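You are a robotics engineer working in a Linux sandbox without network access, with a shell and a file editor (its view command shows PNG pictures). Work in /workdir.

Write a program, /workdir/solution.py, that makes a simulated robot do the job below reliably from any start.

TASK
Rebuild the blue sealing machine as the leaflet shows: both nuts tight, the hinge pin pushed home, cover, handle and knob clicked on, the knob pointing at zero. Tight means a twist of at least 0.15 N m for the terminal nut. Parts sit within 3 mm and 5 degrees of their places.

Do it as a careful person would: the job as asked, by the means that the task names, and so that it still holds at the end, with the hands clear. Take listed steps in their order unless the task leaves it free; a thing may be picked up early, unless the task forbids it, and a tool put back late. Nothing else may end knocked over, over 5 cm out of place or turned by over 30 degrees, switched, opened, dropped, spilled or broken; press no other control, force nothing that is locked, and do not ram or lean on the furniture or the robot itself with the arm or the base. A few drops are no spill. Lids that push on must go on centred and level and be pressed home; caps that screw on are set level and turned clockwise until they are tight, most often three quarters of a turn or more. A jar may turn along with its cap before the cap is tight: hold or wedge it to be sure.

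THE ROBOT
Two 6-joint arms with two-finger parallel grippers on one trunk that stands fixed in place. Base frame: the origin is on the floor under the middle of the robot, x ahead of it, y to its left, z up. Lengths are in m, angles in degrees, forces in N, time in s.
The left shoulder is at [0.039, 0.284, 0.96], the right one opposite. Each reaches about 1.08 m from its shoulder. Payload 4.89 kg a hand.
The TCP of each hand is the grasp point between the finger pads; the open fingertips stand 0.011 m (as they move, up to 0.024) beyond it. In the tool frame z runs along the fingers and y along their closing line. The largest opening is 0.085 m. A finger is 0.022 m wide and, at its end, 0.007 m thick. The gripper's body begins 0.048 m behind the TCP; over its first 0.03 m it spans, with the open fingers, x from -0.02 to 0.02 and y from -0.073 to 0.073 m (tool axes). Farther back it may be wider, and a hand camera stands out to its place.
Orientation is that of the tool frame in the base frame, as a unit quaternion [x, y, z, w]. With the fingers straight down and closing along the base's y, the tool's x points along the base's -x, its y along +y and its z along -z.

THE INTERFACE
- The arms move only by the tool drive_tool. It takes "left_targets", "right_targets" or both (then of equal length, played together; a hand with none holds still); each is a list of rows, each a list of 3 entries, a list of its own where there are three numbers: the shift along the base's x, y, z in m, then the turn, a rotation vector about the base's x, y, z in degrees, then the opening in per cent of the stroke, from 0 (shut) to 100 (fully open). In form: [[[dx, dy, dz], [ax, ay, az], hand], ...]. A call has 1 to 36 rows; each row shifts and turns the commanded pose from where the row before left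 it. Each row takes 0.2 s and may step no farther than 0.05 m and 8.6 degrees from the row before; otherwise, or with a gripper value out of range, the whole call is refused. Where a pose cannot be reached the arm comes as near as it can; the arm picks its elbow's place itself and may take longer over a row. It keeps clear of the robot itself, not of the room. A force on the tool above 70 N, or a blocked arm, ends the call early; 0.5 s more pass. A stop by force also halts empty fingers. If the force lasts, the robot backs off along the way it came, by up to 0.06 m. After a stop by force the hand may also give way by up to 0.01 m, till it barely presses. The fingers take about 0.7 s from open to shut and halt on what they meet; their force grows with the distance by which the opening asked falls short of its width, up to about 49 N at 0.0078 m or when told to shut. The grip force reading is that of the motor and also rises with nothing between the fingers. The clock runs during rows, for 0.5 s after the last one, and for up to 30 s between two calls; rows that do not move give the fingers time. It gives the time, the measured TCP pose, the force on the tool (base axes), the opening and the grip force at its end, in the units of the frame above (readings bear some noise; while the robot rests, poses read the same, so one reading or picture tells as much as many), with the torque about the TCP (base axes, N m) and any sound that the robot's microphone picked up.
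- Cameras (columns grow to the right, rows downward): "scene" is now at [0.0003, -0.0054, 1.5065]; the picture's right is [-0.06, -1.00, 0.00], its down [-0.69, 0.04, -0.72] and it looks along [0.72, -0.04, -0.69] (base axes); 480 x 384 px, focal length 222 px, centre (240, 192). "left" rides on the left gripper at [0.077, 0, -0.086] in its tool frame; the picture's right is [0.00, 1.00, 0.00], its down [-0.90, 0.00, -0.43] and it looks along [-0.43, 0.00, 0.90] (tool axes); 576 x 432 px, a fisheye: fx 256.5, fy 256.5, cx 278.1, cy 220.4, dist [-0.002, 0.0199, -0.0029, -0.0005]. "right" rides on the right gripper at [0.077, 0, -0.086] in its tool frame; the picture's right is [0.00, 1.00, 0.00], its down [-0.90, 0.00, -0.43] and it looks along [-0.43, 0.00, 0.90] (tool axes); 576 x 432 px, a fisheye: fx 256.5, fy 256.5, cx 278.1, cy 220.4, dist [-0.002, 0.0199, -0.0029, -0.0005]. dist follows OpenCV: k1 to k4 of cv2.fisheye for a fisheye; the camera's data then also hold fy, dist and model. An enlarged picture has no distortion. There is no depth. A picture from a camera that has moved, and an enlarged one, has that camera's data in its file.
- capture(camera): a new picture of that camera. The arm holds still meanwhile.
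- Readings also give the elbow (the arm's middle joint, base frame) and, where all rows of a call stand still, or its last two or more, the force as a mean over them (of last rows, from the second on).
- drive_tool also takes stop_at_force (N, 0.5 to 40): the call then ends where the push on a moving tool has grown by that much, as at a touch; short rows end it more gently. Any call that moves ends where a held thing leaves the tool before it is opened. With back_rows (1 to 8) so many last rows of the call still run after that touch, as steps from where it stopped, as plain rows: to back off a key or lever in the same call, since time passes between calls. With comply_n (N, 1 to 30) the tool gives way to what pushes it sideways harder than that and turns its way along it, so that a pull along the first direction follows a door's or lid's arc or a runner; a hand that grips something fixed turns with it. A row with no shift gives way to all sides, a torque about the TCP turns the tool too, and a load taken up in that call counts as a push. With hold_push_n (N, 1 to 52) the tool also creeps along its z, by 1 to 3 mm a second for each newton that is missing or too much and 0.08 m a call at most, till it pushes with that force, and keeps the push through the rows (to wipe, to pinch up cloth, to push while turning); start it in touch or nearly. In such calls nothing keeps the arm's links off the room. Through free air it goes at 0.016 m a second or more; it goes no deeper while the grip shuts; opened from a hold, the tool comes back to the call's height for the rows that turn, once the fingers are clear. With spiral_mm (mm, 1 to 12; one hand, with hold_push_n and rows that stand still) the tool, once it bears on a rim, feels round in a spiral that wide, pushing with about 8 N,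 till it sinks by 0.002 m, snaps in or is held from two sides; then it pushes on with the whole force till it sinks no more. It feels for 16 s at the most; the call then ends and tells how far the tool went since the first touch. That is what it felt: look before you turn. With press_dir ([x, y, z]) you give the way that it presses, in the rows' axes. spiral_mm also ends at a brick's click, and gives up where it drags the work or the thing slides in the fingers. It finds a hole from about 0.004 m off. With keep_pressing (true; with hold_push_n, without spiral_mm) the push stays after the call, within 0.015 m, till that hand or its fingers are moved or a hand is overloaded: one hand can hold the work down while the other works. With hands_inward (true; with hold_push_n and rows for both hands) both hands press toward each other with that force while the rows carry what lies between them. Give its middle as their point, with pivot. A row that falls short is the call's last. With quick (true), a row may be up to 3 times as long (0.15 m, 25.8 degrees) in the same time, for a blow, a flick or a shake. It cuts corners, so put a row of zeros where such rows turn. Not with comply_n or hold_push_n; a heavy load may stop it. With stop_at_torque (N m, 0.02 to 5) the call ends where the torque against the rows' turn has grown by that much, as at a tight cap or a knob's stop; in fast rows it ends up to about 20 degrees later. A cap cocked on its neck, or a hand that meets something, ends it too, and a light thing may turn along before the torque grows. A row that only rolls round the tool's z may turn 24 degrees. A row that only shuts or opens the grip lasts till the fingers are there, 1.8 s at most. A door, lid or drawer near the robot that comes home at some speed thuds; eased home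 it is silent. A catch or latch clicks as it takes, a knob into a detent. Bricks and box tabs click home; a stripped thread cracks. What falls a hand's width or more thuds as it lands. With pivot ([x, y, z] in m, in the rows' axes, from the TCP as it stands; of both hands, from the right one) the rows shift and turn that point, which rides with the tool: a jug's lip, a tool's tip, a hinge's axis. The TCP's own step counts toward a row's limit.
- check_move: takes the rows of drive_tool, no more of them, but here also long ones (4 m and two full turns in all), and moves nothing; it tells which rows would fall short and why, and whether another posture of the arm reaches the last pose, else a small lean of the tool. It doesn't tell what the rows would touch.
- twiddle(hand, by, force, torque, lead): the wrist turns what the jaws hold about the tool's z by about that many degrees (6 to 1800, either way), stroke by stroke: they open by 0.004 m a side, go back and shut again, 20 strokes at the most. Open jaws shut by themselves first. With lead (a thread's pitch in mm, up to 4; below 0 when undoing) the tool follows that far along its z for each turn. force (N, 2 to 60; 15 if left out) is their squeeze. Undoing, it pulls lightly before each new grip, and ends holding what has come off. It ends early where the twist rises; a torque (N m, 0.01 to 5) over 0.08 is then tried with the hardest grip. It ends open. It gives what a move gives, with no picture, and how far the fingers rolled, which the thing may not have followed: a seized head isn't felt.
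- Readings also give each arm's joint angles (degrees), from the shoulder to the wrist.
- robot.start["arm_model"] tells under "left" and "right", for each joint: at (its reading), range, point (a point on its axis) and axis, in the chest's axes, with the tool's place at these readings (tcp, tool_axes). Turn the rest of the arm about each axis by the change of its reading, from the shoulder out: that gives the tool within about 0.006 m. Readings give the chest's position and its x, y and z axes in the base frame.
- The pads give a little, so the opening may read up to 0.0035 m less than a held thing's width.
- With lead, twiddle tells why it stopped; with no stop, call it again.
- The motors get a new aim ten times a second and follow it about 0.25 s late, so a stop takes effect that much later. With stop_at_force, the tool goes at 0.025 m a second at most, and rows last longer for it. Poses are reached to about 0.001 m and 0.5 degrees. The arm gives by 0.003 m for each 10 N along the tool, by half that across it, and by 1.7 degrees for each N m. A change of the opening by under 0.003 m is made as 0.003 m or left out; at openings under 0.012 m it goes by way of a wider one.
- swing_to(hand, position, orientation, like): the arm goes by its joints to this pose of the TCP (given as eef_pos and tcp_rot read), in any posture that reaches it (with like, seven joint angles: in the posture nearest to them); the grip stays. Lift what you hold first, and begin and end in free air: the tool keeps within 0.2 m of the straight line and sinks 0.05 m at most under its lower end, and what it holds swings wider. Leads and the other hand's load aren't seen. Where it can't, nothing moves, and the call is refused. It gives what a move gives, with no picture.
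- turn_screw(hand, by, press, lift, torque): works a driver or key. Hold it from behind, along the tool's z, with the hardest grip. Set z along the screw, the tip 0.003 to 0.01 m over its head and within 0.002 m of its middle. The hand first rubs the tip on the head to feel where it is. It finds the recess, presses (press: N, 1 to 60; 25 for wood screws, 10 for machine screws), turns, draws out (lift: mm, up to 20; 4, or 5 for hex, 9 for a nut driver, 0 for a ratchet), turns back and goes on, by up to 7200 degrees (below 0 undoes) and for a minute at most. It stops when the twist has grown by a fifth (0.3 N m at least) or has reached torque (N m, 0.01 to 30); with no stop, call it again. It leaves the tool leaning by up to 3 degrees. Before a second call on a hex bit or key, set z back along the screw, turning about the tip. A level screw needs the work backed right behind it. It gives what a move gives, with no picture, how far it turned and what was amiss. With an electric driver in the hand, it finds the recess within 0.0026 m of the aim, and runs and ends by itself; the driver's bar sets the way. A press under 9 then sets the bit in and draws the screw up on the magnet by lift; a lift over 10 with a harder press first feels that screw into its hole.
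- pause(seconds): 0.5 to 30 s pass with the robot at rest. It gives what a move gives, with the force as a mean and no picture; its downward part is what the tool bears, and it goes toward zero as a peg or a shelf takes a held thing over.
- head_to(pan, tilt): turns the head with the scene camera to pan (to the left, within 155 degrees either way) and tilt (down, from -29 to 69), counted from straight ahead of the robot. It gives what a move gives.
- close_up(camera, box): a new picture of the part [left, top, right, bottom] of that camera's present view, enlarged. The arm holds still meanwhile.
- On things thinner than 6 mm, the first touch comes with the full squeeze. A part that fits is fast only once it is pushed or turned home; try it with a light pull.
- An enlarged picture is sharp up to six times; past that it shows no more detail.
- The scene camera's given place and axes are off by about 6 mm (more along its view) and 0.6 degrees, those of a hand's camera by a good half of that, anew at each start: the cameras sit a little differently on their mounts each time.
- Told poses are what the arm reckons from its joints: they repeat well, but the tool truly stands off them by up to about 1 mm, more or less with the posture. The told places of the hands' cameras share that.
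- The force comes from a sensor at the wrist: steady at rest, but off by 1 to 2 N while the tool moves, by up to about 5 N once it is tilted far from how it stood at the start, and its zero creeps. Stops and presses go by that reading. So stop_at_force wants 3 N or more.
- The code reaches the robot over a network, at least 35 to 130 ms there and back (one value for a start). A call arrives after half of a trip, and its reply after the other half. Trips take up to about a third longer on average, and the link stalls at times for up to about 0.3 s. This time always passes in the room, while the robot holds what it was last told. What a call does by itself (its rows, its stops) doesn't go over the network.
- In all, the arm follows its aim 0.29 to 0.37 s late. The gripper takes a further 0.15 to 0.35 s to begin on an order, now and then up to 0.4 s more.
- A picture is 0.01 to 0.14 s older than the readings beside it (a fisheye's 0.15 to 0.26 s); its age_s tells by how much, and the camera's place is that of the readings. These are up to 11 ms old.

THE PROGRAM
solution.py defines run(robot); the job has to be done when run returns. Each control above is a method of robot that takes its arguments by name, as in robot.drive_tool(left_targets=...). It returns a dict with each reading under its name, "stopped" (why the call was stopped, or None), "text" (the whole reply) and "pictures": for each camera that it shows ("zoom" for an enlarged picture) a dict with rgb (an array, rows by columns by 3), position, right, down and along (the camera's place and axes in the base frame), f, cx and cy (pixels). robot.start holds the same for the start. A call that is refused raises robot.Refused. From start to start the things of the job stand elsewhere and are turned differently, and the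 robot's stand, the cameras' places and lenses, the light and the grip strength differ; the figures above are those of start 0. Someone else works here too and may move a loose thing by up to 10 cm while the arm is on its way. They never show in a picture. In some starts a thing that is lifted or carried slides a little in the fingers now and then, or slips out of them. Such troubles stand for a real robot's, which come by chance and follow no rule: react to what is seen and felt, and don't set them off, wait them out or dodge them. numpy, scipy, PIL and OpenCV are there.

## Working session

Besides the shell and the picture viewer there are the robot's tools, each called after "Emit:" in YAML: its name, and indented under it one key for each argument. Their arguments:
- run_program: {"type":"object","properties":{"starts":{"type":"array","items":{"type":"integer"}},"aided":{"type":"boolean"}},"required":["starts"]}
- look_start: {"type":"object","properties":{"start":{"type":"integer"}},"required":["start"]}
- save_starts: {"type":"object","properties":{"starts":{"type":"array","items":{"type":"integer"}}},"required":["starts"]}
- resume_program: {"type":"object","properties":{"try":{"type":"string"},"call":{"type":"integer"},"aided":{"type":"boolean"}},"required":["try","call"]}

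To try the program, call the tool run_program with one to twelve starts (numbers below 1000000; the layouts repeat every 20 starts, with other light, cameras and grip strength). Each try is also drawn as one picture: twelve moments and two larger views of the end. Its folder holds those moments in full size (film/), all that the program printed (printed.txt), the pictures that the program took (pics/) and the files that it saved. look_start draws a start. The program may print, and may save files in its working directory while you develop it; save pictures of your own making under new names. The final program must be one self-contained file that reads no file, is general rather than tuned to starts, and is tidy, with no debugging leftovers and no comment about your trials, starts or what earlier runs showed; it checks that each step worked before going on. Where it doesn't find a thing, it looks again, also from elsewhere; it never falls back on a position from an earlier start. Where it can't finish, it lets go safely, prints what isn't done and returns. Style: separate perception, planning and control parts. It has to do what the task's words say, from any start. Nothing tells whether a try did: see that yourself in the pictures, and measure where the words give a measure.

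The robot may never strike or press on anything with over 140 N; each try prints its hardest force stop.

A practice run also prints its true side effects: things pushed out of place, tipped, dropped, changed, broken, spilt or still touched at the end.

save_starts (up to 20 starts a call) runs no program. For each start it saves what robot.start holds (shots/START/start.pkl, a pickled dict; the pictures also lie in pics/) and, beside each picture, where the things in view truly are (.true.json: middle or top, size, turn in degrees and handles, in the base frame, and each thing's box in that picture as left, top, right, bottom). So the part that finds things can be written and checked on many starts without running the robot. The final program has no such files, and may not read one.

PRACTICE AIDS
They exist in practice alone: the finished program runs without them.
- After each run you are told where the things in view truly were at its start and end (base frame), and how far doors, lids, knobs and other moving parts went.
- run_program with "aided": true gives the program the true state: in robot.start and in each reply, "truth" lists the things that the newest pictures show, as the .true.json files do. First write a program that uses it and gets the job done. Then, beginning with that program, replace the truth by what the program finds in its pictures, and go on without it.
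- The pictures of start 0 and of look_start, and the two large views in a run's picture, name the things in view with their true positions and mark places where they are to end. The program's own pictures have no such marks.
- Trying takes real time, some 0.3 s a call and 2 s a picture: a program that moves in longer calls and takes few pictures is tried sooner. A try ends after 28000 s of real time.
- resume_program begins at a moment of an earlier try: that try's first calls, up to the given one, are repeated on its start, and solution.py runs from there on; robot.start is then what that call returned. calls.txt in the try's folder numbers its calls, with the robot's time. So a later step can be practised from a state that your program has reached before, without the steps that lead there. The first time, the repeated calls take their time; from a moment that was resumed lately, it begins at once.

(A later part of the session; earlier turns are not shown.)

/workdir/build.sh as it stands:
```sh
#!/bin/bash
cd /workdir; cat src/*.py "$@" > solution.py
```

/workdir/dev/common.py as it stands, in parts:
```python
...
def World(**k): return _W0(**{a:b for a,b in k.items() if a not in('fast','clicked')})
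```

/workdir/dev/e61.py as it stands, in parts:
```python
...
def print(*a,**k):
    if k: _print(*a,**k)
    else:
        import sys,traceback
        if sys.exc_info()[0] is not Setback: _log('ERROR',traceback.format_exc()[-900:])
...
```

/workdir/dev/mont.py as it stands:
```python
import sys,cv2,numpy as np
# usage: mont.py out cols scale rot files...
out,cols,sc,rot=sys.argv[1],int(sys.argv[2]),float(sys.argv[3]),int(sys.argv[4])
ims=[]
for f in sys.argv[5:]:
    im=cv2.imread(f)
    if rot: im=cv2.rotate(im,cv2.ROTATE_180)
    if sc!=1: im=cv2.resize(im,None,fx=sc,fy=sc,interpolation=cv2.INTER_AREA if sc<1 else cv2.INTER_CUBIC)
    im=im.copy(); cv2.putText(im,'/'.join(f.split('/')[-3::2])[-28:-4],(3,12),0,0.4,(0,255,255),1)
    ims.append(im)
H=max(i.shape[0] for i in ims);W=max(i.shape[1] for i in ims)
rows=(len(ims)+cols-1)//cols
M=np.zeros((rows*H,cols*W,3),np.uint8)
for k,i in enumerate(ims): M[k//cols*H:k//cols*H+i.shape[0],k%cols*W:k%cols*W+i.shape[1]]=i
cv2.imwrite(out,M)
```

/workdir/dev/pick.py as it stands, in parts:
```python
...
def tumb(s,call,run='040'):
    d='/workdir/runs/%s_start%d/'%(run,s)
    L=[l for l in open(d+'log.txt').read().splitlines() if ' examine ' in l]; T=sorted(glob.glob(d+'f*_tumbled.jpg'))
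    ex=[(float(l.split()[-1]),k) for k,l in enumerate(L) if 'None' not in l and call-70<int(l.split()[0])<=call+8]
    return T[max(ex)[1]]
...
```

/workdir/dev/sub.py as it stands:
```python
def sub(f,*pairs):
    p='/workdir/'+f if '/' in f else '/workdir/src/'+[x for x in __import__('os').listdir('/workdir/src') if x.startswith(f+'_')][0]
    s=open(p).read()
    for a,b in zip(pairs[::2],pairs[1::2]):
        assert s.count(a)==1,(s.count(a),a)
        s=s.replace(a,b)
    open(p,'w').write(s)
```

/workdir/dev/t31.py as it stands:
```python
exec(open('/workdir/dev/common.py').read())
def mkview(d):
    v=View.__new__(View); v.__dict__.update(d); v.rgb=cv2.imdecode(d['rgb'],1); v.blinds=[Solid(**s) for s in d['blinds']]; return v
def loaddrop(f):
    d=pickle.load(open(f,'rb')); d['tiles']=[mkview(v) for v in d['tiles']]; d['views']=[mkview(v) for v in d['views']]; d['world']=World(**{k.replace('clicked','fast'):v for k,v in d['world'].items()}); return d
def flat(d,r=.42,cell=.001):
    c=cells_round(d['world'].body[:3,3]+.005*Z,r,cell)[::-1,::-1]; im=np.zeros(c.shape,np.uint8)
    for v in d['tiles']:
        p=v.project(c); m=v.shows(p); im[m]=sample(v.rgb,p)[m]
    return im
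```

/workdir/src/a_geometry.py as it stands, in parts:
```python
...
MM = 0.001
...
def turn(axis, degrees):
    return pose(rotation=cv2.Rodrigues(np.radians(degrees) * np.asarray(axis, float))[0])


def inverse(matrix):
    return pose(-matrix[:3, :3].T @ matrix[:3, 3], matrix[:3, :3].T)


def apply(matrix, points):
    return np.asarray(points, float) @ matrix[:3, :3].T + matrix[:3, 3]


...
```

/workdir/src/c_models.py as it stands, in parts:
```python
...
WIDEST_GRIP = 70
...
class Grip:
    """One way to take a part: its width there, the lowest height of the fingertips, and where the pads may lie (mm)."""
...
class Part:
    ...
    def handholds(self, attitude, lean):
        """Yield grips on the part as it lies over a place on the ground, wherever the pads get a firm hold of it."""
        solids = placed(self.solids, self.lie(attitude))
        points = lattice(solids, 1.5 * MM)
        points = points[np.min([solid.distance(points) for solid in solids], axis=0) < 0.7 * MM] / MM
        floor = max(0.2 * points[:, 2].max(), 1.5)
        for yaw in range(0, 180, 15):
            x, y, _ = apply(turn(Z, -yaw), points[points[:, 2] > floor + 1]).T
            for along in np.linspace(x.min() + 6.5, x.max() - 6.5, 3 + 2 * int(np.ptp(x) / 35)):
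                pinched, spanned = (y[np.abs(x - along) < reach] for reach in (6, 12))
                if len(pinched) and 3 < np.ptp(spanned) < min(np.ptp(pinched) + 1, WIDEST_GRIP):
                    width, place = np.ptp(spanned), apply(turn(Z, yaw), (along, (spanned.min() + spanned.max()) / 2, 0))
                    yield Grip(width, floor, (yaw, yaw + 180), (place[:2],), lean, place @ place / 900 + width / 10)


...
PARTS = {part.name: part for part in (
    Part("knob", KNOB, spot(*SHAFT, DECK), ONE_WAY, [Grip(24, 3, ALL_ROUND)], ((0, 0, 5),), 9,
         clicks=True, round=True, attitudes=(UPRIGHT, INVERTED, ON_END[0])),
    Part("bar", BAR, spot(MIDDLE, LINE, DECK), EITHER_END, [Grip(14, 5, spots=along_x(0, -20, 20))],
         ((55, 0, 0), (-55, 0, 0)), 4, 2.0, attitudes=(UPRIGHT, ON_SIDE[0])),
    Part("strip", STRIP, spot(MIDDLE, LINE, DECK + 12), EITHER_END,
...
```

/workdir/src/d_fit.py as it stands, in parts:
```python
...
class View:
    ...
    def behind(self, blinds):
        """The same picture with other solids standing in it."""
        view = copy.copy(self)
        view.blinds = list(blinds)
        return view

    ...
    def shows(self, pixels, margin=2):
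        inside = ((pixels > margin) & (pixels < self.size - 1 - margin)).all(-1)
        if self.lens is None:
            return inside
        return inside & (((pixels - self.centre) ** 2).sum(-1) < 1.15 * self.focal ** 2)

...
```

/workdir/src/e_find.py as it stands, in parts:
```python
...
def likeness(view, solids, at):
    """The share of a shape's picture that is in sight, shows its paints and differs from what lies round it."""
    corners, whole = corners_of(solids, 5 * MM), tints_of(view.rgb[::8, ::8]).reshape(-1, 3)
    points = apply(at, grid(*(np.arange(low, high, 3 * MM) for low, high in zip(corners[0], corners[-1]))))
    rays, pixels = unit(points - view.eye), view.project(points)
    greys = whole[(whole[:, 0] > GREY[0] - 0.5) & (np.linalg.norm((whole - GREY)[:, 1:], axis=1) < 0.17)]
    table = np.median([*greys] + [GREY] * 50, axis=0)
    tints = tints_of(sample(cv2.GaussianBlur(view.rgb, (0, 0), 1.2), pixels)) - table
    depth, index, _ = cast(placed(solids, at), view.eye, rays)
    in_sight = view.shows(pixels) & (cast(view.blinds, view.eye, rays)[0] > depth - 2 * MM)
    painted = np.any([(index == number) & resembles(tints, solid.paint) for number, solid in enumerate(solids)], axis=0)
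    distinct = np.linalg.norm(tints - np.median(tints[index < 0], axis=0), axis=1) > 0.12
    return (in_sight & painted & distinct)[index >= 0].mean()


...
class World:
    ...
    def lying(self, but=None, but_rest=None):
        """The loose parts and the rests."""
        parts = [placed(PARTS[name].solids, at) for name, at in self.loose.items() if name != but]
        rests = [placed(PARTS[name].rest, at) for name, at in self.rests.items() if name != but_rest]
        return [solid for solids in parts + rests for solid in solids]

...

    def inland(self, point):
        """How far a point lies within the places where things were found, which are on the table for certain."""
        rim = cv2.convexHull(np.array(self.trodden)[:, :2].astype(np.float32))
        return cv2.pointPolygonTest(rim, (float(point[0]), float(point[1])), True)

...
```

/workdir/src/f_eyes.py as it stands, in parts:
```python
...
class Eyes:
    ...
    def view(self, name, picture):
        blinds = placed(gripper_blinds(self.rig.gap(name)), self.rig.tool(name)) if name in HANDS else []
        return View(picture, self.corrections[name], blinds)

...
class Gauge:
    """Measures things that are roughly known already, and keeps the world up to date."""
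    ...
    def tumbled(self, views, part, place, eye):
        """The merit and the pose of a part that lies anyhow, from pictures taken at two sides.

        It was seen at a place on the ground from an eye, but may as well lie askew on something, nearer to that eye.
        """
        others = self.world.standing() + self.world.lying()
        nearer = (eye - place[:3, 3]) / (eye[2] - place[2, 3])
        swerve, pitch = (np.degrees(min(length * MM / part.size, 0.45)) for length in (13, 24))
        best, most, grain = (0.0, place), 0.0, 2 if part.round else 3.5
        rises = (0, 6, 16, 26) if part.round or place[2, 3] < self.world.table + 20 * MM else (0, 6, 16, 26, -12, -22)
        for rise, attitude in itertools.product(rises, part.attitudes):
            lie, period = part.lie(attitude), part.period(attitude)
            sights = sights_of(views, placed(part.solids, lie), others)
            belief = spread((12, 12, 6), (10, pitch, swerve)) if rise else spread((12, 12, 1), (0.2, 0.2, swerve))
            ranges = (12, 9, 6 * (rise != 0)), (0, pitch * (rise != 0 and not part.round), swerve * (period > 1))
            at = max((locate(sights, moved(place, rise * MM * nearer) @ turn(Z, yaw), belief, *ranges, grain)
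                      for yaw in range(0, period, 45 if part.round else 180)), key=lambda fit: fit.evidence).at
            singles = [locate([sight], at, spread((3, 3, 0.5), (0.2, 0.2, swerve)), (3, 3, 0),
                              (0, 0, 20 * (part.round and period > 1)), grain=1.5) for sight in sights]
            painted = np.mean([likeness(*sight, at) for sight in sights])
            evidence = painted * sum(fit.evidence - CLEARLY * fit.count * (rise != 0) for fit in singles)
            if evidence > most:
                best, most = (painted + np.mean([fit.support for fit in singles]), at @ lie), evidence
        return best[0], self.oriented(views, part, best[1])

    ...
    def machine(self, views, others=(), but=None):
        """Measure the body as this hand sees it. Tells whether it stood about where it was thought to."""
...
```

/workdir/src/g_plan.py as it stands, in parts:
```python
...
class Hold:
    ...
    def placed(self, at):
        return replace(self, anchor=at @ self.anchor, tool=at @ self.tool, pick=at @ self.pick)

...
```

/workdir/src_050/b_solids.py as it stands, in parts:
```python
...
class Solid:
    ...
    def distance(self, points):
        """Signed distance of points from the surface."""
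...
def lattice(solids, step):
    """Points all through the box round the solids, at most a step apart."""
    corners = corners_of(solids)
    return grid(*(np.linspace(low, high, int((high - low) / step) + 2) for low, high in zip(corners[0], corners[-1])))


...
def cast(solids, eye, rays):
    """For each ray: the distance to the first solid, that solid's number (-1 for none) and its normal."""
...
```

```bash
cd /workdir && cat dev/t44.py; echo ------; sed -n 1,40p dev/t40.py; echo -----; cat dev/log.py; ls /tmp/rows.pkl dev/rows.pkl dev/tumb.pkl; ls runs/051_start93/*tumbled* runs/051_start100/*tumbled*.pkl
```

```text
exec(open('/workdir/dev/t40.py').read())
def one2(i):
    d=loadt(i); return i,Gauge(None,d['world']).tumbled(d['views'],d['part'],d['place'],d['eye'])
cv2.setNumThreads(1); R=dict(Pool(2).map(one2,TRUE+FALSE,1)); pickle.dump(R,open('/workdir/dev/tumb.pkl','wb'))
for ids in (TRUE,FALSE): print(' '.join('%d%s:%.2f'%(i,rows[i]['part'].split()[-1][:3],R[i][0]) for i in sorted(ids,key=lambda i:R[i][0],reverse=ids is FALSE)[:14]))
------
exec(open('/workdir/dev/t31.py').read())
from multiprocessing import Pool
rows=pickle.load(open('/tmp/rows.pkl','rb'))
TRUE=[0,1,3,4,24,25,31,32,39,40,138,139,140,141,142,148,149,154,155,160,165,166,167,169,186,187,190,194,196,198,199,200,201,202,203,206,210,211,220,222,223,225,229,230,237,292,293,294,295,301,302,303,304,310,315,316,322,325,330,336,337,338,341,365,366,367,368,373,390,391,392]
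FALSE=[2,7,8,12,13,16,17,21,23,34,35,37,45,46,49,64,86,108,151,157,158,163,171,174,182,185,189,197,224,226,231,238,242,251,263,270,281,328,331,343,344,346,362,375,377,387]
def loadt(i):
    d=pickle.load(open(rows[i]['f'],'rb')); d['views']=[mkview(v) for v in d['views']]; d['world']=World(**d['world']); d['part']=PARTS[d['name']]; return d
def one(i):
    d=loadt(i); G=Gauge(None,d['world']); G.log=[]; t=time.time(); G.tumbled(d['views'],d['part'],d['place'],d['eye'])
    return i,[(f.at,f.support,f.count,r) for f,r,_ in G.log],time.time()-t
if __name__=='__main__' and sys.argv[0].endswith('t40.py'):
    cv2.setNumThreads(1); R=Pool(2).map(one,TRUE+FALSE,1); pickle.dump({i:h for i,h,t in R},open('/tmp/hyp.pkl','wb')); print(np.mean([t for i,h,t in R]),max(t for i,h,t in R))
-----


# ---- development logging
import inspect as _i, pickle as _p, time as _t, os as _os, json as _j
np.set_printoptions(suppress=True,precision=1,linewidth=220)
_U=np.r_[[1000]*3,[57.3]*3]; _S=dict(n=0,calls=0,rig=None,truth=[],fitter=None,t0=_t.time(),quiet=0)
_f=open('log.txt','w')
def _log(*a): print('%4d %4.0f'%(_S['calls'],_S['rig'].reading['time']),*a,file=_f,flush=True)
_v=lambda v,p=1:' '.join('%.*f'%(p,x) for x in v)
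_call=Rig.call
def _c(self,control,**k):
    _S['rig']=self; r=_call(self,control,**k); _S['calls']+=1
    if r.get('truth'): _S['truth']=r['truth']
    if r.get('stopped') or r.get('heard'): _log('   !',control,'stopped:',r.get('stopped'),'heard:',r.get('heard'))
    return r
Rig.call=_c
_locate=locate
def locate(sights,guess,belief,*a,**k):
    fit=_locate(sights,guess,belief,*a,**k); who=_i.stack()[1].function
    if who=='<genexpr>' and _i.stack()[2].function=='fitted': who='fitted'
    if who=='<genexpr>' and _i.stack()[2].function=='loose' and np.allclose(_i.stack()[1].frame.f_locals['alias'],np.eye(4)): who='loose'
    if who in('<genexpr>','<listcomp>','seek','tumbled'): return fit
    _S['n']+=1; name='f%03d_%s'%(_S['n'],who)
    _log('  ',name,'d',_v(step_of(inverse(guess)@fit.at)*_U),'sup %.2f n %d'%(fit.support,fit.count))
    ims=[]
    for view,solids in sights:
        im=view.rgb.copy()
        try: e,px,n=seen_outline(view,solids,fit.at,6)
        except Exception: continue
        for p,w in zip(px,e.weights):
            if np.abs(p).max()<5000: cv2.circle(im,tuple(np.round(p*16).astype(int)),12,(255,0,0) if w>=.5 else (255,255,0),-1,cv2.LINE_AA,4)
        ims.append(np.pad(im,((0,max(576-im.shape[0],0)),(0,0),(0,0)))[:576])
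    cv2.imwrite(name+'.jpg',np.hstack(ims)[...,::-1])
    sl=[(dict(v.__dict__,rgb=cv2.imencode('.png',v.rgb)[1],_tones={},blinds=[s.__dict__ for s in v.blinds]),[s.__dict__ for s in so]) for v,so in sights]
    _p.dump((sl,guess,belief,a,k,fit.__dict__),open(name+'.pkl','wb'))
    return fit
def _wrap(cls,name,before=None,after=None):
    f=getattr(cls,name)
    def g(self,*a,**k):
        if before: before(self,*a,**k)
        r=f(self,*a,**k)
        if after: after(self,r,*a,**k)
        return r
    setattr(cls,name,g)
_play=Rig.play
def _pl(self,hand,path,**k):
    r=_play(self,hand,path,**k); who=_i.stack()[2].function; F=_S['fitter']
    if who in ('press','tighten') or _i.stack()[3].function=='~' or _i.stack()[1].function in('ease','press'):
        e=''
        if F and F.held is not None and F.plan.stage is None:
            e=_v(step_of(inverse(F.planner.poised(F.part,0))@F.held_pose()@inverse(F.plan.alike))*_U)
        _log('     ',e,'F',_v(self.force(hand),0),'M',_v(self.reading[hand+'_torque'],2),'gap %.1f'%(self.gap(hand)*1000))
    return r
Rig.play=_pl
def _state(F):
    _S['fitter']=F; _log('=====',F.part.name,'real %.0f cpu %.0f'%(_t.time()-_S['t0'],_t.process_time()))
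    e=F.scout.eyes
    _p.dump(dict(calls=_S['calls'],world=dict(F.world.__dict__,felt=[]),cor=e.corrections,mounts=e.mounts,lenses={k:dict(v.__dict__,_tones={}) for k,v in e.lenses.items()},op=F.rig.openings,start={k:v for k,v in _S['start'].items() if k!='pictures'}),open('state_%s.pkl'%F.part.name.replace(' ','_'),'wb'))
_wrap(Fitter,'install',_state)
def _plan(P,r,part,*a):
    if r: H=r.hold; _log(' plan',H.hand,'lean %.0f yaw %.0f at'%(np.degrees(np.arcsin(H.tool[:3,2]@H.anchor[:3,0])),heading(H.anchor)),_v(H.anchor[:3,3]*1000,0),'cost %.1f'%H.cost,'spare %.0f src'%(H.spare*1000),_at(P.world.loose[part.name]),'STAGE '+_at(r.stage) if r.stage is not None else '','ROUGH'*r.rough,'RELAY '+_at(r.relay[0]) if r.relay else '',part.name)
_at=lambda A:_v(A[:3,3],3)+' %.0f up '%heading(A)+_v(A[2,:3],1)
def _ex(S,r,part,place,eye): _log(' examine',_v(place[:3,3],3),'->',_at(r[1])+' sup %.2f'%r[0] if r[0]>.7 else None)
_wrap(Scout,'examine',None,_ex)
def _tu(G,r,views,part,place,eye):
    _S['n']+=1; _p.dump(dict(name=part.name,place=place,eye=eye,world=dict(G.world.__dict__,felt=[]),views=[dict(v.__dict__,rgb=cv2.imencode('.png',v.rgb)[1],_tones={},blinds=[s.__dict__ for s in v.blinds]) for v in views]),open('f%03d_tumbled.pkl'%_S['n'],'wb'))
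    ims=[]
    for v in views:
        im=v.rgb.copy()
        for p in seen_outline(v,part.solids,r[1],6)[1] if r[0] else []:
            if np.abs(p).max()<5000: cv2.circle(im,tuple(np.round(p*16).astype(int)),12,(255,0,0),-1,cv2.LINE_AA,4)
        ims.append(np.pad(im,((0,max(576-im.shape[0],0)),(0,0),(0,0)))[:576])
    cv2.imwrite('f%03d_tumbled.jpg'%_S['n'],np.hstack(ims)[...,::-1])
_wrap(Gauge,'tumbled',None,_tu)
_wrap(Planner,'transfer',None,_plan)
def _lo(G,r,v,part):
    d=apart(_S['lo'],G.world.loose[part.name])
    if r and (d[0]>.011 or d[1]>10) and not part.round: _log('  ALIAS %s moved %.0f mm %.0f deg'%(part.name,d[0]*1000,d[1]))
_wrap(Gauge,'loose',lambda G,v,part:_S.update(lo=G.world.loose[part.name]),_lo)
_wrap(World,'find',None,lambda W,r,part,c:_log(' find',part.name,(_v(W.loose[part.name][:3,3],3)+' %.0f'%heading(W.loose[part.name])) if r else 'NONE'))
_wrap(Arms,'shut_on',None,lambda A,r,H:_i.stack()[2].function=='stroke' or _log('  shut gap %.1f force %.0f'%(A.rig.gap(H.hand)*1000,A.rig.reading[H.hand+'_grasp_force'])))
_wrap(Rig,'align',None,lambda R,r,h,g,way,pr,**k:_log('  aligned',_v((apply(R.tool(h),pr)-apply(g,pr)).ravel()*1000,2)))
def _un(F): _S['gf']=F.rig.reading[F.hold.hand+'_grasp_force']
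_wrap(NutFitter,'unhand',_un,lambda F,r:_log('   ',_i.stack()[2].function,F.sweep,'grip %.0f twist %.2f F'%(_S['gf'],r[3]),_v(r[:3],0),'off',_v(F.offsets[:,:2].ravel()*1000)))
def _tr(*words):
    for t in _S['truth']:
        if any(w in t['name'] for w in (words or [_S['fitter'].part.name.split()[-1] if _S['fitter'] else 'body'])): _log('  TRUE',t['name'],_v(t['centre'],3),'yaw',t['yaw'],'tilt',t.get('tilt'),'z',t.get('foot_top_z'))
_wrap(Setback,'__init__',lambda s,*a:(_log('SETBACK',*a),_tr()))
_wrap(Rig,'set_gap',None,lambda R,r,h,g:_i.stack()[2].function=='secure' and _log('   gap asked %.1f is %.1f grip %.0f F'%(g*1000,R.gap(h)*1000,R.reading[h+'_grasp_force']),_v(R.force(h),0)))
_wrap(Fitter,'seek',None,lambda F,r,*a:_tr())
_wrap(Fitter,'install',None,lambda F,r:_tr())
_wrap(Rig,'rock',None,lambda R,r,h,*a:_log('  rocked F',_v(R.force(h),0)))
_run=run
def run(robot):
    _S['start']=robot.start
    if not _os.path.exists('/workdir/resume.txt'): _run(robot)
    else:
        _w=open('/workdir/resume.txt').read().split(); st=_p.load(open(_w[0],'rb')); _S['calls']=st['calls']; _S['start']=st['start']
        rig=Rig(robot); rig.openings=st['op']; _S['rig']=rig; _w[1:] or rig.rest(); world=World(**{k:v for k,v in st['world'].items() if k!='fast'}); eyes=Eyes.__new__(Eyes)
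        eyes.rig,eyes.corrections,eyes.mounts,eyes.lenses=rig,st['cor'],st['mounts'],{}
        for k,d in st['lenses'].items(): eyes.lenses[k]=View.__new__(View); eyes.lenses[k].__dict__.update(d)
        arms=Arms(rig,Planner(st['start'],world)); scout=Scout(arms,Gauge(eyes,world))
        if _w[1:]: return exec(open(_w[1]).read(),dict(globals(),**locals()))
        try:
            for n in PARTS:
                if n not in world.fitted: FITTERS.get(n,Fitter)(scout,PARTS[n]).install()
        except Setback as s: print('gave up',s)
        arms.park(*HANDS)
    _log('END real %.0f cpu %.0f'%(_t.time()-_S['t0'],_t.process_time()))
/tmp/rows.pkl
dev/rows.pkl
dev/tumb.pkl
runs/051_start100/f051_tumbled.pkl
runs/051_start100/f052_tumbled.pkl
runs/051_start100/f053_tumbled.pkl
runs/051_start100/f054_tumbled.pkl
runs/051_start100/f055_tumbled.pkl
runs/051_start100/f056_tumbled.pkl
runs/051_start100/f057_tumbled.pkl
runs/051_start100/f058_tumbled.pkl
runs/051_start100/f071_tumbled.pkl
runs/051_start100/f072_tumbled.pkl
runs/051_start100/f073_tumbled.pkl
runs/051_start100/f083_tumbled.pkl
runs/051_start100/f084_tumbled.pkl
runs/051_start100/f085_tumbled.pkl
runs/051_start100/f086_tumbled.pkl
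runs/051_start100/f087_tumbled.pkl
runs/051_start100/f088_tumbled.pkl
runs/051_start100/f089_tumbled.pkl
runs/051_start100/f090_tumbled.pkl
runs/051_start100/f091_tumbled.pkl
runs/051_start100/f092_tumbled.pkl
runs/051_start100/f093_tumbled.pkl
runs/051_start100/f094_tumbled.pkl
runs/051_start100/f095_tumbled.pkl
runs/051_start100/f096_tumbled.pkl
runs/051_start100/f097_tumbled.pkl
runs/051_start100/f098_tumbled.pkl
runs/051_start100/f099_tumbled.pkl
runs/051_start100/f100_tumbled.pkl
runs/051_start100/f101_tumbled.pkl
runs/051_start100/f102_tumbled.pkl
runs/051_start100/f103_tumbled.pkl
runs/051_start100/f104_tumbled.pkl
runs/051_start100/f105_tumbled.pkl
runs/051_start100/f106_tumbled.pkl
runs/051_start100/f107_tumbled.pkl
runs/051_start100/f108_tumbled.pkl
runs/051_start100/f109_tumbled.pkl
runs/051_start100/f120_tumbled.pkl
runs/051_start100/f121_tumbled.pkl
runs/051_start100/f122_tumbled.pkl
runs/051_start100/f123_tumbled.pkl
runs/051_start100/f124_tumbled.pkl
runs/051_start100/f125_tumbled.pkl
runs/051_start100/f126_tumbled.pkl
runs/051_start100/f129_tumbled.pkl
runs/051_start100/f132_tumbled.pkl
runs/051_start100/f133_tumbled.pkl
runs/051_start100/f146_tumbled.pkl
runs/051_start100/f147_tumbled.pkl
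runs/051_start100/f148_tumbled.pkl
runs/051_start100/f149_tumbled.pkl
runs/051_start100/f150_tumbled.pkl
runs/051_start100/f151_tumbled.pkl
runs/051_start100/f152_tumbled.pkl
runs/051_start100/f153_tumbled.pkl
runs/051_start100/f154_tumbled.pkl
runs/051_start100/f155_tumbled.pkl
runs/051_start100/f156_tumbled.pkl
runs/051_start100/f157_tumbled.pkl
runs/051_start100/f158_tumbled.pkl
runs/051_start100/f159_tumbled.pkl
runs/051_start100/f160_tumbled.pkl
runs/051_start100/f161_tumbled.pkl
runs/051_start100/f162_tumbled.pkl
runs/051_start100/f163_tumbled.pkl
runs/051_start100/f164_tumbled.pkl
runs/051_start100/f165_tumbled.pkl
runs/051_start100/f166_tumbled.pkl
runs/051_start100/f177_tumbled.pkl
runs/051_start100/f178_tumbled.pkl
runs/051_start100/f182_tumbled.pkl
runs/051_start100/f185_tumbled.pkl
runs/051_start93/f043_tumbled.jpg
runs/051_start93/f043_tumbled.pkl
runs/051_start93/f044_tumbled.jpg
runs/051_start93/f044_tumbled.pkl
runs/051_start93/f045_tumbled.jpg
runs/051_start93/f045_tumbled.pkl
runs/051_start93/f046_tumbled.jpg
runs/051_start93/f046_tumbled.pkl
runs/051_start93/f047_tumbled.jpg
runs/051_start93/f047_tumbled.pkl
runs/051_start93/f048_tumbled.jpg
runs/051_start93/f048_tumbled.pkl
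runs/051_start93/f049_tumbled.jpg
runs/051_start93/f049_tumbled.pkl
runs/051_start93/f050_tumbled.jpg
runs/051_start93/f050_tumbled.pkl
runs/051_start93/f051_tumbled.jpg
runs/051_start93/f051_tumbled.pkl
runs/051_start93/f052_tumbled.jpg
runs/051_start93/f052_tumbled.pkl
runs/051_start93/f053_tumbled.jpg
runs/051_start93/f053_tumbled.pkl
runs/051_start93/f054_tumbled.jpg
runs/051_start93/f054_tumbled.pkl
runs/051_start93/f055_tumbled.jpg
runs/051_start93/f055_tumbled.pkl
runs/051_start93/f056_tumbled.jpg
runs/051_start93/f056_tumbled.pkl
runs/051_start93/f057_tumbled.jpg
runs/051_start93/f057_tumbled.pkl
runs/051_start93/f058_tumbled.jpg
runs/051_start93/f058_tumbled.pkl
runs/051_start93/f059_tumbled.jpg
runs/051_start93/f059_tumbled.pkl
runs/051_start93/f060_tumbled.jpg
runs/051_start93/f060_tumbled.pkl
runs/051_start93/f061_tumbled.jpg
runs/051_start93/f061_tumbled.pkl
runs/051_start93/f062_tumbled.jpg
runs/051_start93/f062_tumbled.pkl
runs/051_start93/f063_tumbled.jpg
runs/051_start93/f063_tumbled.pkl
runs/051_start93/f064_tumbled.jpg
runs/051_start93/f064_tumbled.pkl
runs/051_start93/f065_tumbled.jpg
runs/051_start93/f065_tumbled.pkl
runs/051_start93/f066_tumbled.jpg
runs/051_start93/f066_tumbled.pkl
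runs/051_start93/f067_tumbled.jpg
runs/051_start93/f067_tumbled.pkl
runs/051_start93/f068_tumbled.jpg
runs/051_start93/f068_tumbled.pkl
runs/051_start93/f069_tumbled.jpg
runs/051_start93/f069_tumbled.pkl
runs/051_start93/f070_tumbled.jpg
runs/051_start93/f070_tumbled.pkl
runs/051_start93/f071_tumbled.jpg
runs/051_start93/f071_tumbled.pkl
runs/051_start93/f072_tumbled.jpg
runs/051_start93/f072_tumbled.pkl
runs/051_start93/f073_tumbled.jpg
runs/051_start93/f073_tumbled.pkl
runs/051_start93/f074_tumbled.jpg
runs/051_start93/f074_tumbled.pkl
runs/051_start93/f075_tumbled.jpg
runs/051_start93/f075_tumbled.pkl
runs/051_start93/f076_tumbled.jpg
runs/051_start93/f076_tumbled.pkl
runs/051_start93/f077_tumbled.jpg
runs/051_start93/f077_tumbled.pkl
runs/051_start93/f078_tumbled.jpg
runs/051_start93/f078_tumbled.pkl
runs/051_start93/f079_tumbled.jpg
runs/051_start93/f079_tumbled.pkl
runs/051_start93/f080_tumbled.jpg
runs/051_start93/f080_tumbled.pkl
runs/051_start93/f081_tumbled.jpg
runs/051_start93/f081_tumbled.pkl
runs/051_start93/f082_tumbled.jpg
runs/051_start93/f082_tumbled.pkl
runs/051_start93/f083_tumbled.jpg
runs/051_start93/f083_tumbled.pkl
runs/051_start93/f084_tumbled.jpg
runs/051_start93/f084_tumbled.pkl
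runs/051_start93/f085_tumbled.jpg
runs/051_start93/f085_tumbled.pkl
runs/051_start93/f086_tumbled.jpg
runs/051_start93/f086_tumbled.pkl
runs/051_start93/f087_tumbled.jpg
runs/051_start93/f087_tumbled.pkl
runs/051_start93/f088_tumbled.jpg
runs/051_start93/f088_tumbled.pkl
runs/051_start93/f089_tumbled.jpg
runs/051_start93/f089_tumbled.pkl
runs/051_start93/f090_tumbled.jpg
runs/051_start93/f090_tumbled.pkl
runs/051_start93/f091_tumbled.jpg
runs/051_start93/f091_tumbled.pkl
runs/051_start93/f092_tumbled.jpg
runs/051_start93/f092_tumbled.pkl
runs/051_start93/f093_tumbled.jpg
runs/051_start93/f093_tumbled.pkl
runs/051_start93/f094_tumbled.jpg
runs/051_start93/f094_tumbled.pkl
runs/051_start93/f095_tumbled.jpg
runs/051_start93/f095_tumbled.pkl
runs/051_start93/f096_tumbled.jpg
runs/051_start93/f096_tumbled.pkl
runs/051_start93/f097_tumbled.jpg
runs/051_start93/f097_tumbled.pkl
runs/051_start93/f098_tumbled.jpg
runs/051_start93/f098_tumbled.pkl
runs/051_start93/f099_tumbled.jpg
runs/051_start93/f099_tumbled.pkl
runs/051_start93/f100_tumbled.jpg
runs/051_start93/f100_tumbled.pkl
runs/051_start93/f101_tumbled.jpg
runs/051_start93/f101_tumbled.pkl
runs/051_start93/f102_tumbled.jpg
runs/051_start93/f102_tumbled.pkl
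runs/051_start93/f103_tumbled.jpg
runs/051_start93/f103_tumbled.pkl
runs/051_start93/f104_tumbled.jpg
runs/051_start93/f104_tumbled.pkl
runs/051_start93/f105_tumbled.jpg
runs/051_start93/f105_tumbled.pkl
runs/051_start93/f106_tumbled.jpg
runs/051_start93/f106_tumbled.pkl
runs/051_start93/f107_tumbled.jpg
runs/051_start93/f107_tumbled.pkl
runs/051_start93/f108_tumbled.jpg
runs/051_start93/f108_tumbled.pkl
runs/051_start93/f109_tumbled.jpg
runs/051_start93/f109_tumbled.pkl
runs/051_start93/f110_tumbled.jpg
runs/051_start93/f110_tumbled.pkl
runs/051_start93/f111_tumbled.jpg
runs/051_start93/f111_tumbled.pkl
runs/051_start93/f112_tumbled.jpg
runs/051_start93/f112_tumbled.pkl
runs/051_start93/f113_tumbled.jpg
runs/051_start93/f113_tumbled.pkl
runs/051_start93/f114_tumbled.jpg
runs/051_start93/f114_tumbled.pkl
runs/051_start93/f115_tumbled.jpg
runs/051_start93/f115_tumbled.pkl
runs/051_start93/f116_tumbled.jpg
runs/051_start93/f116_tumbled.pkl
runs/051_start93/f117_tumbled.jpg
runs/051_start93/f117_tumbled.pkl
runs/051_start93/f118_tumbled.jpg
runs/051_start93/f118_tumbled.pkl
runs/051_start93/f119_tumbled.jpg
runs/051_start93/f119_tumbled.pkl
runs/051_start93/f120_tumbled.jpg
runs/051_start93/f120_tumbled.pkl
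runs/051_start93/f121_tumbled.jpg
runs/051_start93/f121_tumbled.pkl
runs/051_start93/f122_tumbled.jpg
runs/051_start93/f122_tumbled.pkl
runs/051_start93/f123_tumbled.jpg
runs/051_start93/f123_tumbled.pkl
runs/051_start93/f124_tumbled.jpg
runs/051_start93/f124_tumbled.pkl
runs/051_start93/f125_tumbled.jpg
runs/051_start93/f125_tumbled.pkl
runs/051_start93/f126_tumbled.jpg
runs/051_start93/f126_tumbled.pkl
runs/051_start93/f127_tumbled.jpg
runs/051_start93/f127_tumbled.pkl
runs/051_start93/f128_tumbled.jpg
runs/051_start93/f128_tumbled.pkl
runs/051_start93/f129_tumbled.jpg
runs/051_start93/f129_tumbled.pkl
runs/051_start93/f130_tumbled.jpg
runs/051_start93/f130_tumbled.pkl
runs/051_start93/f131_tumbled.jpg
runs/051_start93/f131_tumbled.pkl
runs/051_start93/f132_tumbled.jpg
runs/051_start93/f132_tumbled.pkl
runs/051_start93/f133_tumbled.jpg
runs/051_start93/f133_tumbled.pkl
runs/051_start93/f134_tumbled.jpg
runs/051_start93/f134_tumbled.pkl
runs/051_start93/f135_tumbled.jpg
runs/051_start93/f135_tumbled.pkl
runs/051_start93/f136_tumbled.jpg
runs/051_start93/f136_tumbled.pkl
runs/051_start93/f137_tumbled.jpg
runs/051_start93/f137_tumbled.pkl
runs/051_start93/f138_tumbled.jpg
runs/051_start93/f138_tumbled.pkl
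runs/051_start93/f139_tumbled.jpg
runs/051_start93/f139_tumbled.pkl
runs/051_start93/f140_tumbled.jpg
runs/051_start93/f140_tumbled.pkl
runs/051_start93/f141_tumbled.jpg
runs/051_start93/f141_tumbled.pkl
```

```bash
cd /workdir && cp -r src src_051 && cat src/a_geometry.py | sed -n 20,98p && grep -n "def cast" -A22 src/b_solids.py && grep -n "def lattice" -A8 src/b_solids.py && cat dev/t31.py | head -20
```

```text
# ======================================================================
# Geometry: a pose is a 4 x 4 matrix, lengths are in m, angles in degrees
# ======================================================================

def unit(v):
    v = np.asarray(v, float)
    return v / np.maximum(np.linalg.norm(v, axis=-1, keepdims=True), 1e-12)


def pose(position=(0, 0, 0), rotation=None):
    matrix = np.eye(4)
    matrix[:3, 3] = position
    if rotation is not None:
        matrix[:3, :3] = rotation
    return matrix


def shift(x=0.0, y=0.0, z=0.0):
    return pose((x, y, z))


def turn(axis, degrees):
    return pose(rotation=cv2.Rodrigues(np.radians(degrees) * np.asarray(axis, float))[0])


def inverse(matrix):
    return pose(-matrix[:3, :3].T @ matrix[:3, 3], matrix[:3, :3].T)


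def apply(matrix, points):
    return np.asarray(points, float) @ matrix[:3, :3].T + matrix[:3, 3]


def nudge(step):
    """The pose of a small step: a shift in m, then a rotation vector in radians."""
    return pose(step[:3], cv2.Rodrigues(np.asarray(step[3:], float))[0])


def step_of(matrix):
    """The reverse of nudge."""
    return np.r_[matrix[:3, 3], Rotation.from_matrix(matrix[:3, :3]).as_rotvec()]


def apart(a, b):
    """The distance and the angle between two poses."""
    step = step_of(inverse(a) @ b)
    return np.linalg.norm(step[:3]), np.degrees(np.linalg.norm(step[3:]))


def heading(matrix):
    return np.degrees(np.arctan2(matrix[1, 0], matrix[0, 0]))


def level(matrix):
    """The upright pose with the same place and heading."""
    return pose(matrix[:3, 3]) @ turn(Z, heading(matrix))


def wrap(degrees):
    return (degrees + 180.0) % 360.0 - 180.0


def grid(*spans):
    """Every combination of the given values, a row each."""
    return np.array(list(itertools.product(*spans)), float)


def between(a, b, share):
    """The pose that share of the way from a to b."""
    return a @ nudge(share * step_of(inverse(a) @ b))


def moved(matrix, offset):
    """The same pose shifted along the base's axes."""
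    return pose(offset) @ matrix


126:def cast(solids, eye, rays):
127-    """For each ray: the distance to the first solid, that solid's number (-1 for none) and its normal."""
128-    depth = np.full(len(rays), np.inf)
129-    index = np.full(len(rays), -1)
130-    face = np.zeros((len(rays), 3))
131-    for number, solid in enumerate(solids):
132-        reach, side = solid.hit(eye, rays)
133-        nearer = reach < depth - 1e-6
134-        depth[nearer], index[nearer], face[nearer] = reach[nearer], number, side[nearer]
135-    return depth, index, face
136-
137-
138-@dataclass
139-class Outline:
140-    """Visible edge points of a shape, in the shape's frame."""
141-    points: np.ndarray
142-    tangents: np.ndarray
143-    weights: np.ndarray
144-    owners: np.ndarray
145-
146-
147-def outline(solids, eye, spacing, others=()):
148-    """The edges of solids that the eye sees, where the others do not hide them."""
113:def lattice(solids, step):
114-    """Points all through the box round the solids, at most a step apart."""
115-    corners = corners_of(solids)
116-    return grid(*(np.linspace(low, high, int((high - low) / step) + 2) for low, high in zip(corners[0], corners[-1])))
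117-
118-
119-def corners_of(solids, margin=0.0):
120-    """The corners of the box round the solids."""
121-    signs = grid((-1, 1), (-1, 1), (-1, 1))
exec(open('/workdir/dev/common.py').read())
def mkview(d):
    v=View.__new__(View); v.__dict__.update(d); v.rgb=cv2.imdecode(d['rgb'],1); v.blinds=[Solid(**s) for s in d['blinds']]; return v
def loaddrop(f):
    d=pickle.load(open(f,'rb')); d['tiles']=[mkview(v) for v in d['tiles']]; d['views']=[mkview(v) for v in d['views']]; d['world']=World(**{k.replace('clicked','fast'):v for k,v in d['world'].items()}); return d
def flat(d,r=.42,cell=.001):
    c=cells_round(d['world'].body[:3,3]+.005*Z,r,cell)[::-1,::-1]; im=np.zeros(c.shape,np.uint8)
    for v in d['tiles']:
        p=v.project(c); m=v.shows(p); im[m]=sample(v.rgb,p)[m]
    return im
```

```bash
cd /workdir && export OMP_NUM_THREADS=1 OPENBLAS_NUM_THREADS=1 && cat > /tmp/ed1.py <<'EOF'
exec(open('/workdir/dev/sub.py').read())
sub('e','''    """The share of a shape's picture that is in sight, shows its paints and differs from what lies round it."""
''','''    """The share of a shape's picture that is in sight, shows its paints and differs from what lies round it.

    Black does not count where a known black thing stands close behind.
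    """
''',
'''    in_sight = view.shows(pixels) & (cast(view.blinds, view.eye, rays)[0] > depth - 2 * MM)
''','''    free, blind, _ = cast(view.blinds, view.eye, rays)
    spare = np.array([20 if solid.paint == "black" else -2 for solid in view.blinds] + [0])[blind] * MM
    in_sight = view.shows(pixels) & (free > depth + spare)
''',
'''    def inland(self, point):
''','''    def bears(self, solids):
        """Whether the solids lie on the table or on a known thing, and do not hang in the air."""
        points = lattice(solids, 8 * MM)
        gaps = [solid.distance(points).min() for solid in self.machine() + self.lying()]
        return min(*gaps, points[:, 2].min() - self.table) < 8 * MM

    def inland(self, point):
''')
sub('f','''            if evidence > most:
''','''            if evidence > most and self.world.bears(placed(part.solids, at @ lie)):
''')
sub('c','''            for along in np.linspace(x.min() + 6.5, x.max() - 6.5, 3 + 2 * int(np.ptp(x) / 35)):
                pinched, spanned = (y[np.abs(x - along) < reach] for reach in (6, 12))
                if len(pinched) and 3 < np.ptp(spanned) < min(np.ptp(pinched) + 1, WIDEST_GRIP):
                    width, place = np.ptp(spanned), apply(turn(Z, yaw), (along, (spanned.min() + spanned.max()) / 2, 0))
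                    yield Grip(width, floor, (yaw, yaw + 180), (place[:2],), lean, place @ place / 900 + width / 10)
''','''            inner = np.linspace(x.min() + 6.5, x.max() - 6.5, 3 + 2 * int(np.ptp(x) / 35))
            for along, reach, cost in [(along, 6, 0) for along in inner] + [(x.min(), 8, 2), (x.max(), 8, 2)]:
                pinched, spanned = y[np.abs(x - along) < reach], y[np.abs(x - along) < 12]
                if len(pinched) and 3 < np.ptp(spanned) < min(np.ptp(pinched) + 1, WIDEST_GRIP):
                    width, place = np.ptp(spanned), apply(turn(Z, yaw), (along, (spanned.min() + spanned.max()) / 2, 0))
                    cost += place @ place / 900 + width / 10
                    yield Grip(width, floor, (yaw, yaw + 180), (place[:2],), lean, cost)
''')
sub('./dev/t40.py',"World(**d['world'])","World(**{k:v for k,v in d['world'].items() if k!='fast'})")
sub('./dev/t44.py',"/workdir/dev/tumb.pkl","/workdir/dev/tumb2.pkl")
EOF
python3 /tmp/ed1.py && head -5 dev/common.py && cat > /tmp/t93.py <<'EOF'
exec(open('/workdir/dev/t31.py').read())
import glob
from multiprocessing import Pool
def load(f):
    d=pickle.load(open(f,'rb')); d['views']=[mkview(v) for v in d['views']]; d['world']=World(**d['world']); d['part']=PARTS[d['name']]; return d
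def one(f):
    d=load(f); m,at=Gauge(None,d['world']).tumbled(d['views'],d['part'],d['place'],d['eye']); return f,m,at
if __name__=='__main__':
    cv2.setNumThreads(1)
    fs=sorted(glob.glob('runs/051_start93/f*_tumbled.pkl'))[:32]+sorted(glob.glob('runs/051_start100/f*_tumbled.pkl'))[:11]
    R=Pool(2).map(one,fs,1); pickle.dump(R,open('/tmp/r93.pkl','wb'))
    for f,m,at in R:
        if m>.85: print(f[9:-12],'%.2f'%m,np.round(at[:3,3],3))
EOF
./build.sh && time python3 /tmp/t93.py; grep examine runs/051_start93/log.txt | head -32 | grep sup | cut -c1-110;  grep examine runs/051_start100/log.txt | head -11 | grep sup | cut -c1-110
```

```text
import pickle,sys,glob,json,time,os
for f in sorted(glob.glob('/workdir/src/*.py')): exec(compile(open(f).read(),f,'exec'))
np.set_printoptions(suppress=True,precision=3,linewidth=200)
def overlay(view,solids,at,sc=1,im=None,col=(255,0,0)):
    if im is None: im=cv2.resize(view.rgb,None,fx=sc,fy=sc,interpolation=cv2.INTER_CUBIC)
start93/f049 0.90 [0.935 0.033 0.766]
start93/f050 0.85 [ 0.901 -0.001  0.793]
start93/f052 1.51 [0.861 0.07  0.741]
start93/f062 1.07 [0.922 0.035 0.761]
start93/f065 1.19 [0.923 0.035 0.767]
start93/f072 1.47 [0.859 0.07  0.741]
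start93/f074 1.50 [0.859 0.07  0.741]
start100/f073 1.33 [0.684 0.081 0.797]
 265  458  examine 0.844 -0.048 0.779 -> 0.846 -0.051 0.779 6 up -0.0 0.0 1.0 sup 0.76
 273  490  examine 0.926 0.030 0.730 -> 0.935 0.033 0.766 -148 up 1.0 0.0 -0.0 sup 0.90
 281  521  examine 0.894 0.006 0.779 -> 0.901 -0.001 0.793 -25 up 1.0 0.0 0.1 sup 0.85
 301  606  examine 0.864 0.058 0.730 -> 0.861 0.070 0.741 119 up 1.0 -0.0 0.0 sup 1.51
 395  956  examine 0.926 0.030 0.730 -> 0.922 0.035 0.761 -148 up 1.0 -0.0 0.0 sup 1.07
 427 1087  examine 0.928 0.043 0.730 -> 0.923 0.035 0.767 -121 up 1.0 -0.0 0.0 sup 1.19
 435 1116  examine 0.872 0.057 0.779 -> 0.864 0.054 0.789 78 up 1.0 -0.0 -0.0 sup 0.74
 499 1353  examine 0.862 0.059 0.730 -> 0.859 0.070 0.741 119 up 1.0 -0.0 0.0 sup 1.47
 525 1433  examine 0.861 0.059 0.731 -> 0.859 0.070 0.741 96 up 1.0 0.0 0.0 sup 1.50
 289  475  examine 0.792 0.079 0.777 -> 0.792 0.083 0.801 103 up 1.0 0.1 0.2 sup 1.12
 309  549  examine 0.799 0.046 0.777 -> 0.806 0.044 0.787 -1 up 1.0 0.0 0.0 sup 0.74
 351  687  examine 0.702 0.074 0.777 -> 0.682 0.068 0.797 -14 up -0.1 -0.1 1.0 sup 1.47
 403  805  examine 0.761 -0.036 0.784 -> 0.761 -0.037 0.794 -55 up 1.0 0.0 -0.1 sup 0.81
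 410  832  examine 0.688 0.084 0.783 -> 0.684 0.081 0.797 -6 up -0.2 -0.1 1.0 sup 1.54
real	5m47.771s
user	10m55.534s
sys	0m17.788s
```

```bash
cd /workdir && export OMP_NUM_THREADS=1 && cat > /tmp/t93b.py <<'EOF'
exec(open('/tmp/t93.py').read().split("if __name__")[0])
R=pickle.load(open('/tmp/r93.pkl','rb'))
for f,m,at in R:
    if m>1 and '93' in f:
        d=load(f); w=d['world']; pts=lattice(placed(d['part'].solids,at),8*MM)
        print(f[-16:],m,(inverse(w.body)@at)[:3,3]*1000,[ (i,round(1000*s.distance(pts).min())) for i,s in enumerate(w.machine()+w.lying()) if s.distance(pts).min()<.012], 'leaflet',(inverse(w.leaflet)@at)[:3,3]*1000)
EOF
python3 /tmp/t93b.py; python3 dev/mont.py /tmp/m.png 1 0.8 0 runs/051_start93/f062_tumbled.jpg runs/051_start93/f065_tumbled.jpg
```

```text
f052_tumbled.pkl 1.5084681682439844 [-150.499  -18.207   11.124] [(0, 1)] leaflet [-158.416  -99.676    7.295]
f062_tumbled.pkl 1.0710134763471804 [-118.672   44.869   30.602] [(0, -10)] leaflet [-118.236  -41.587   26.843]
f065_tumbled.pkl 1.187299743148515 [-117.788   45.255   37.351] [(0, -9)] leaflet [-117.314  -41.33    33.593]
f072_tumbled.pkl 1.4694038749924458 [-150.487  -19.917   10.929] [(0, 1)] leaflet [-158.638 -101.372    7.099]
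f074_tumbled.pkl 1.4951220615028133 [-150.372  -19.937   10.835] [(0, 1)] leaflet [-158.527 -101.408    7.005]
```

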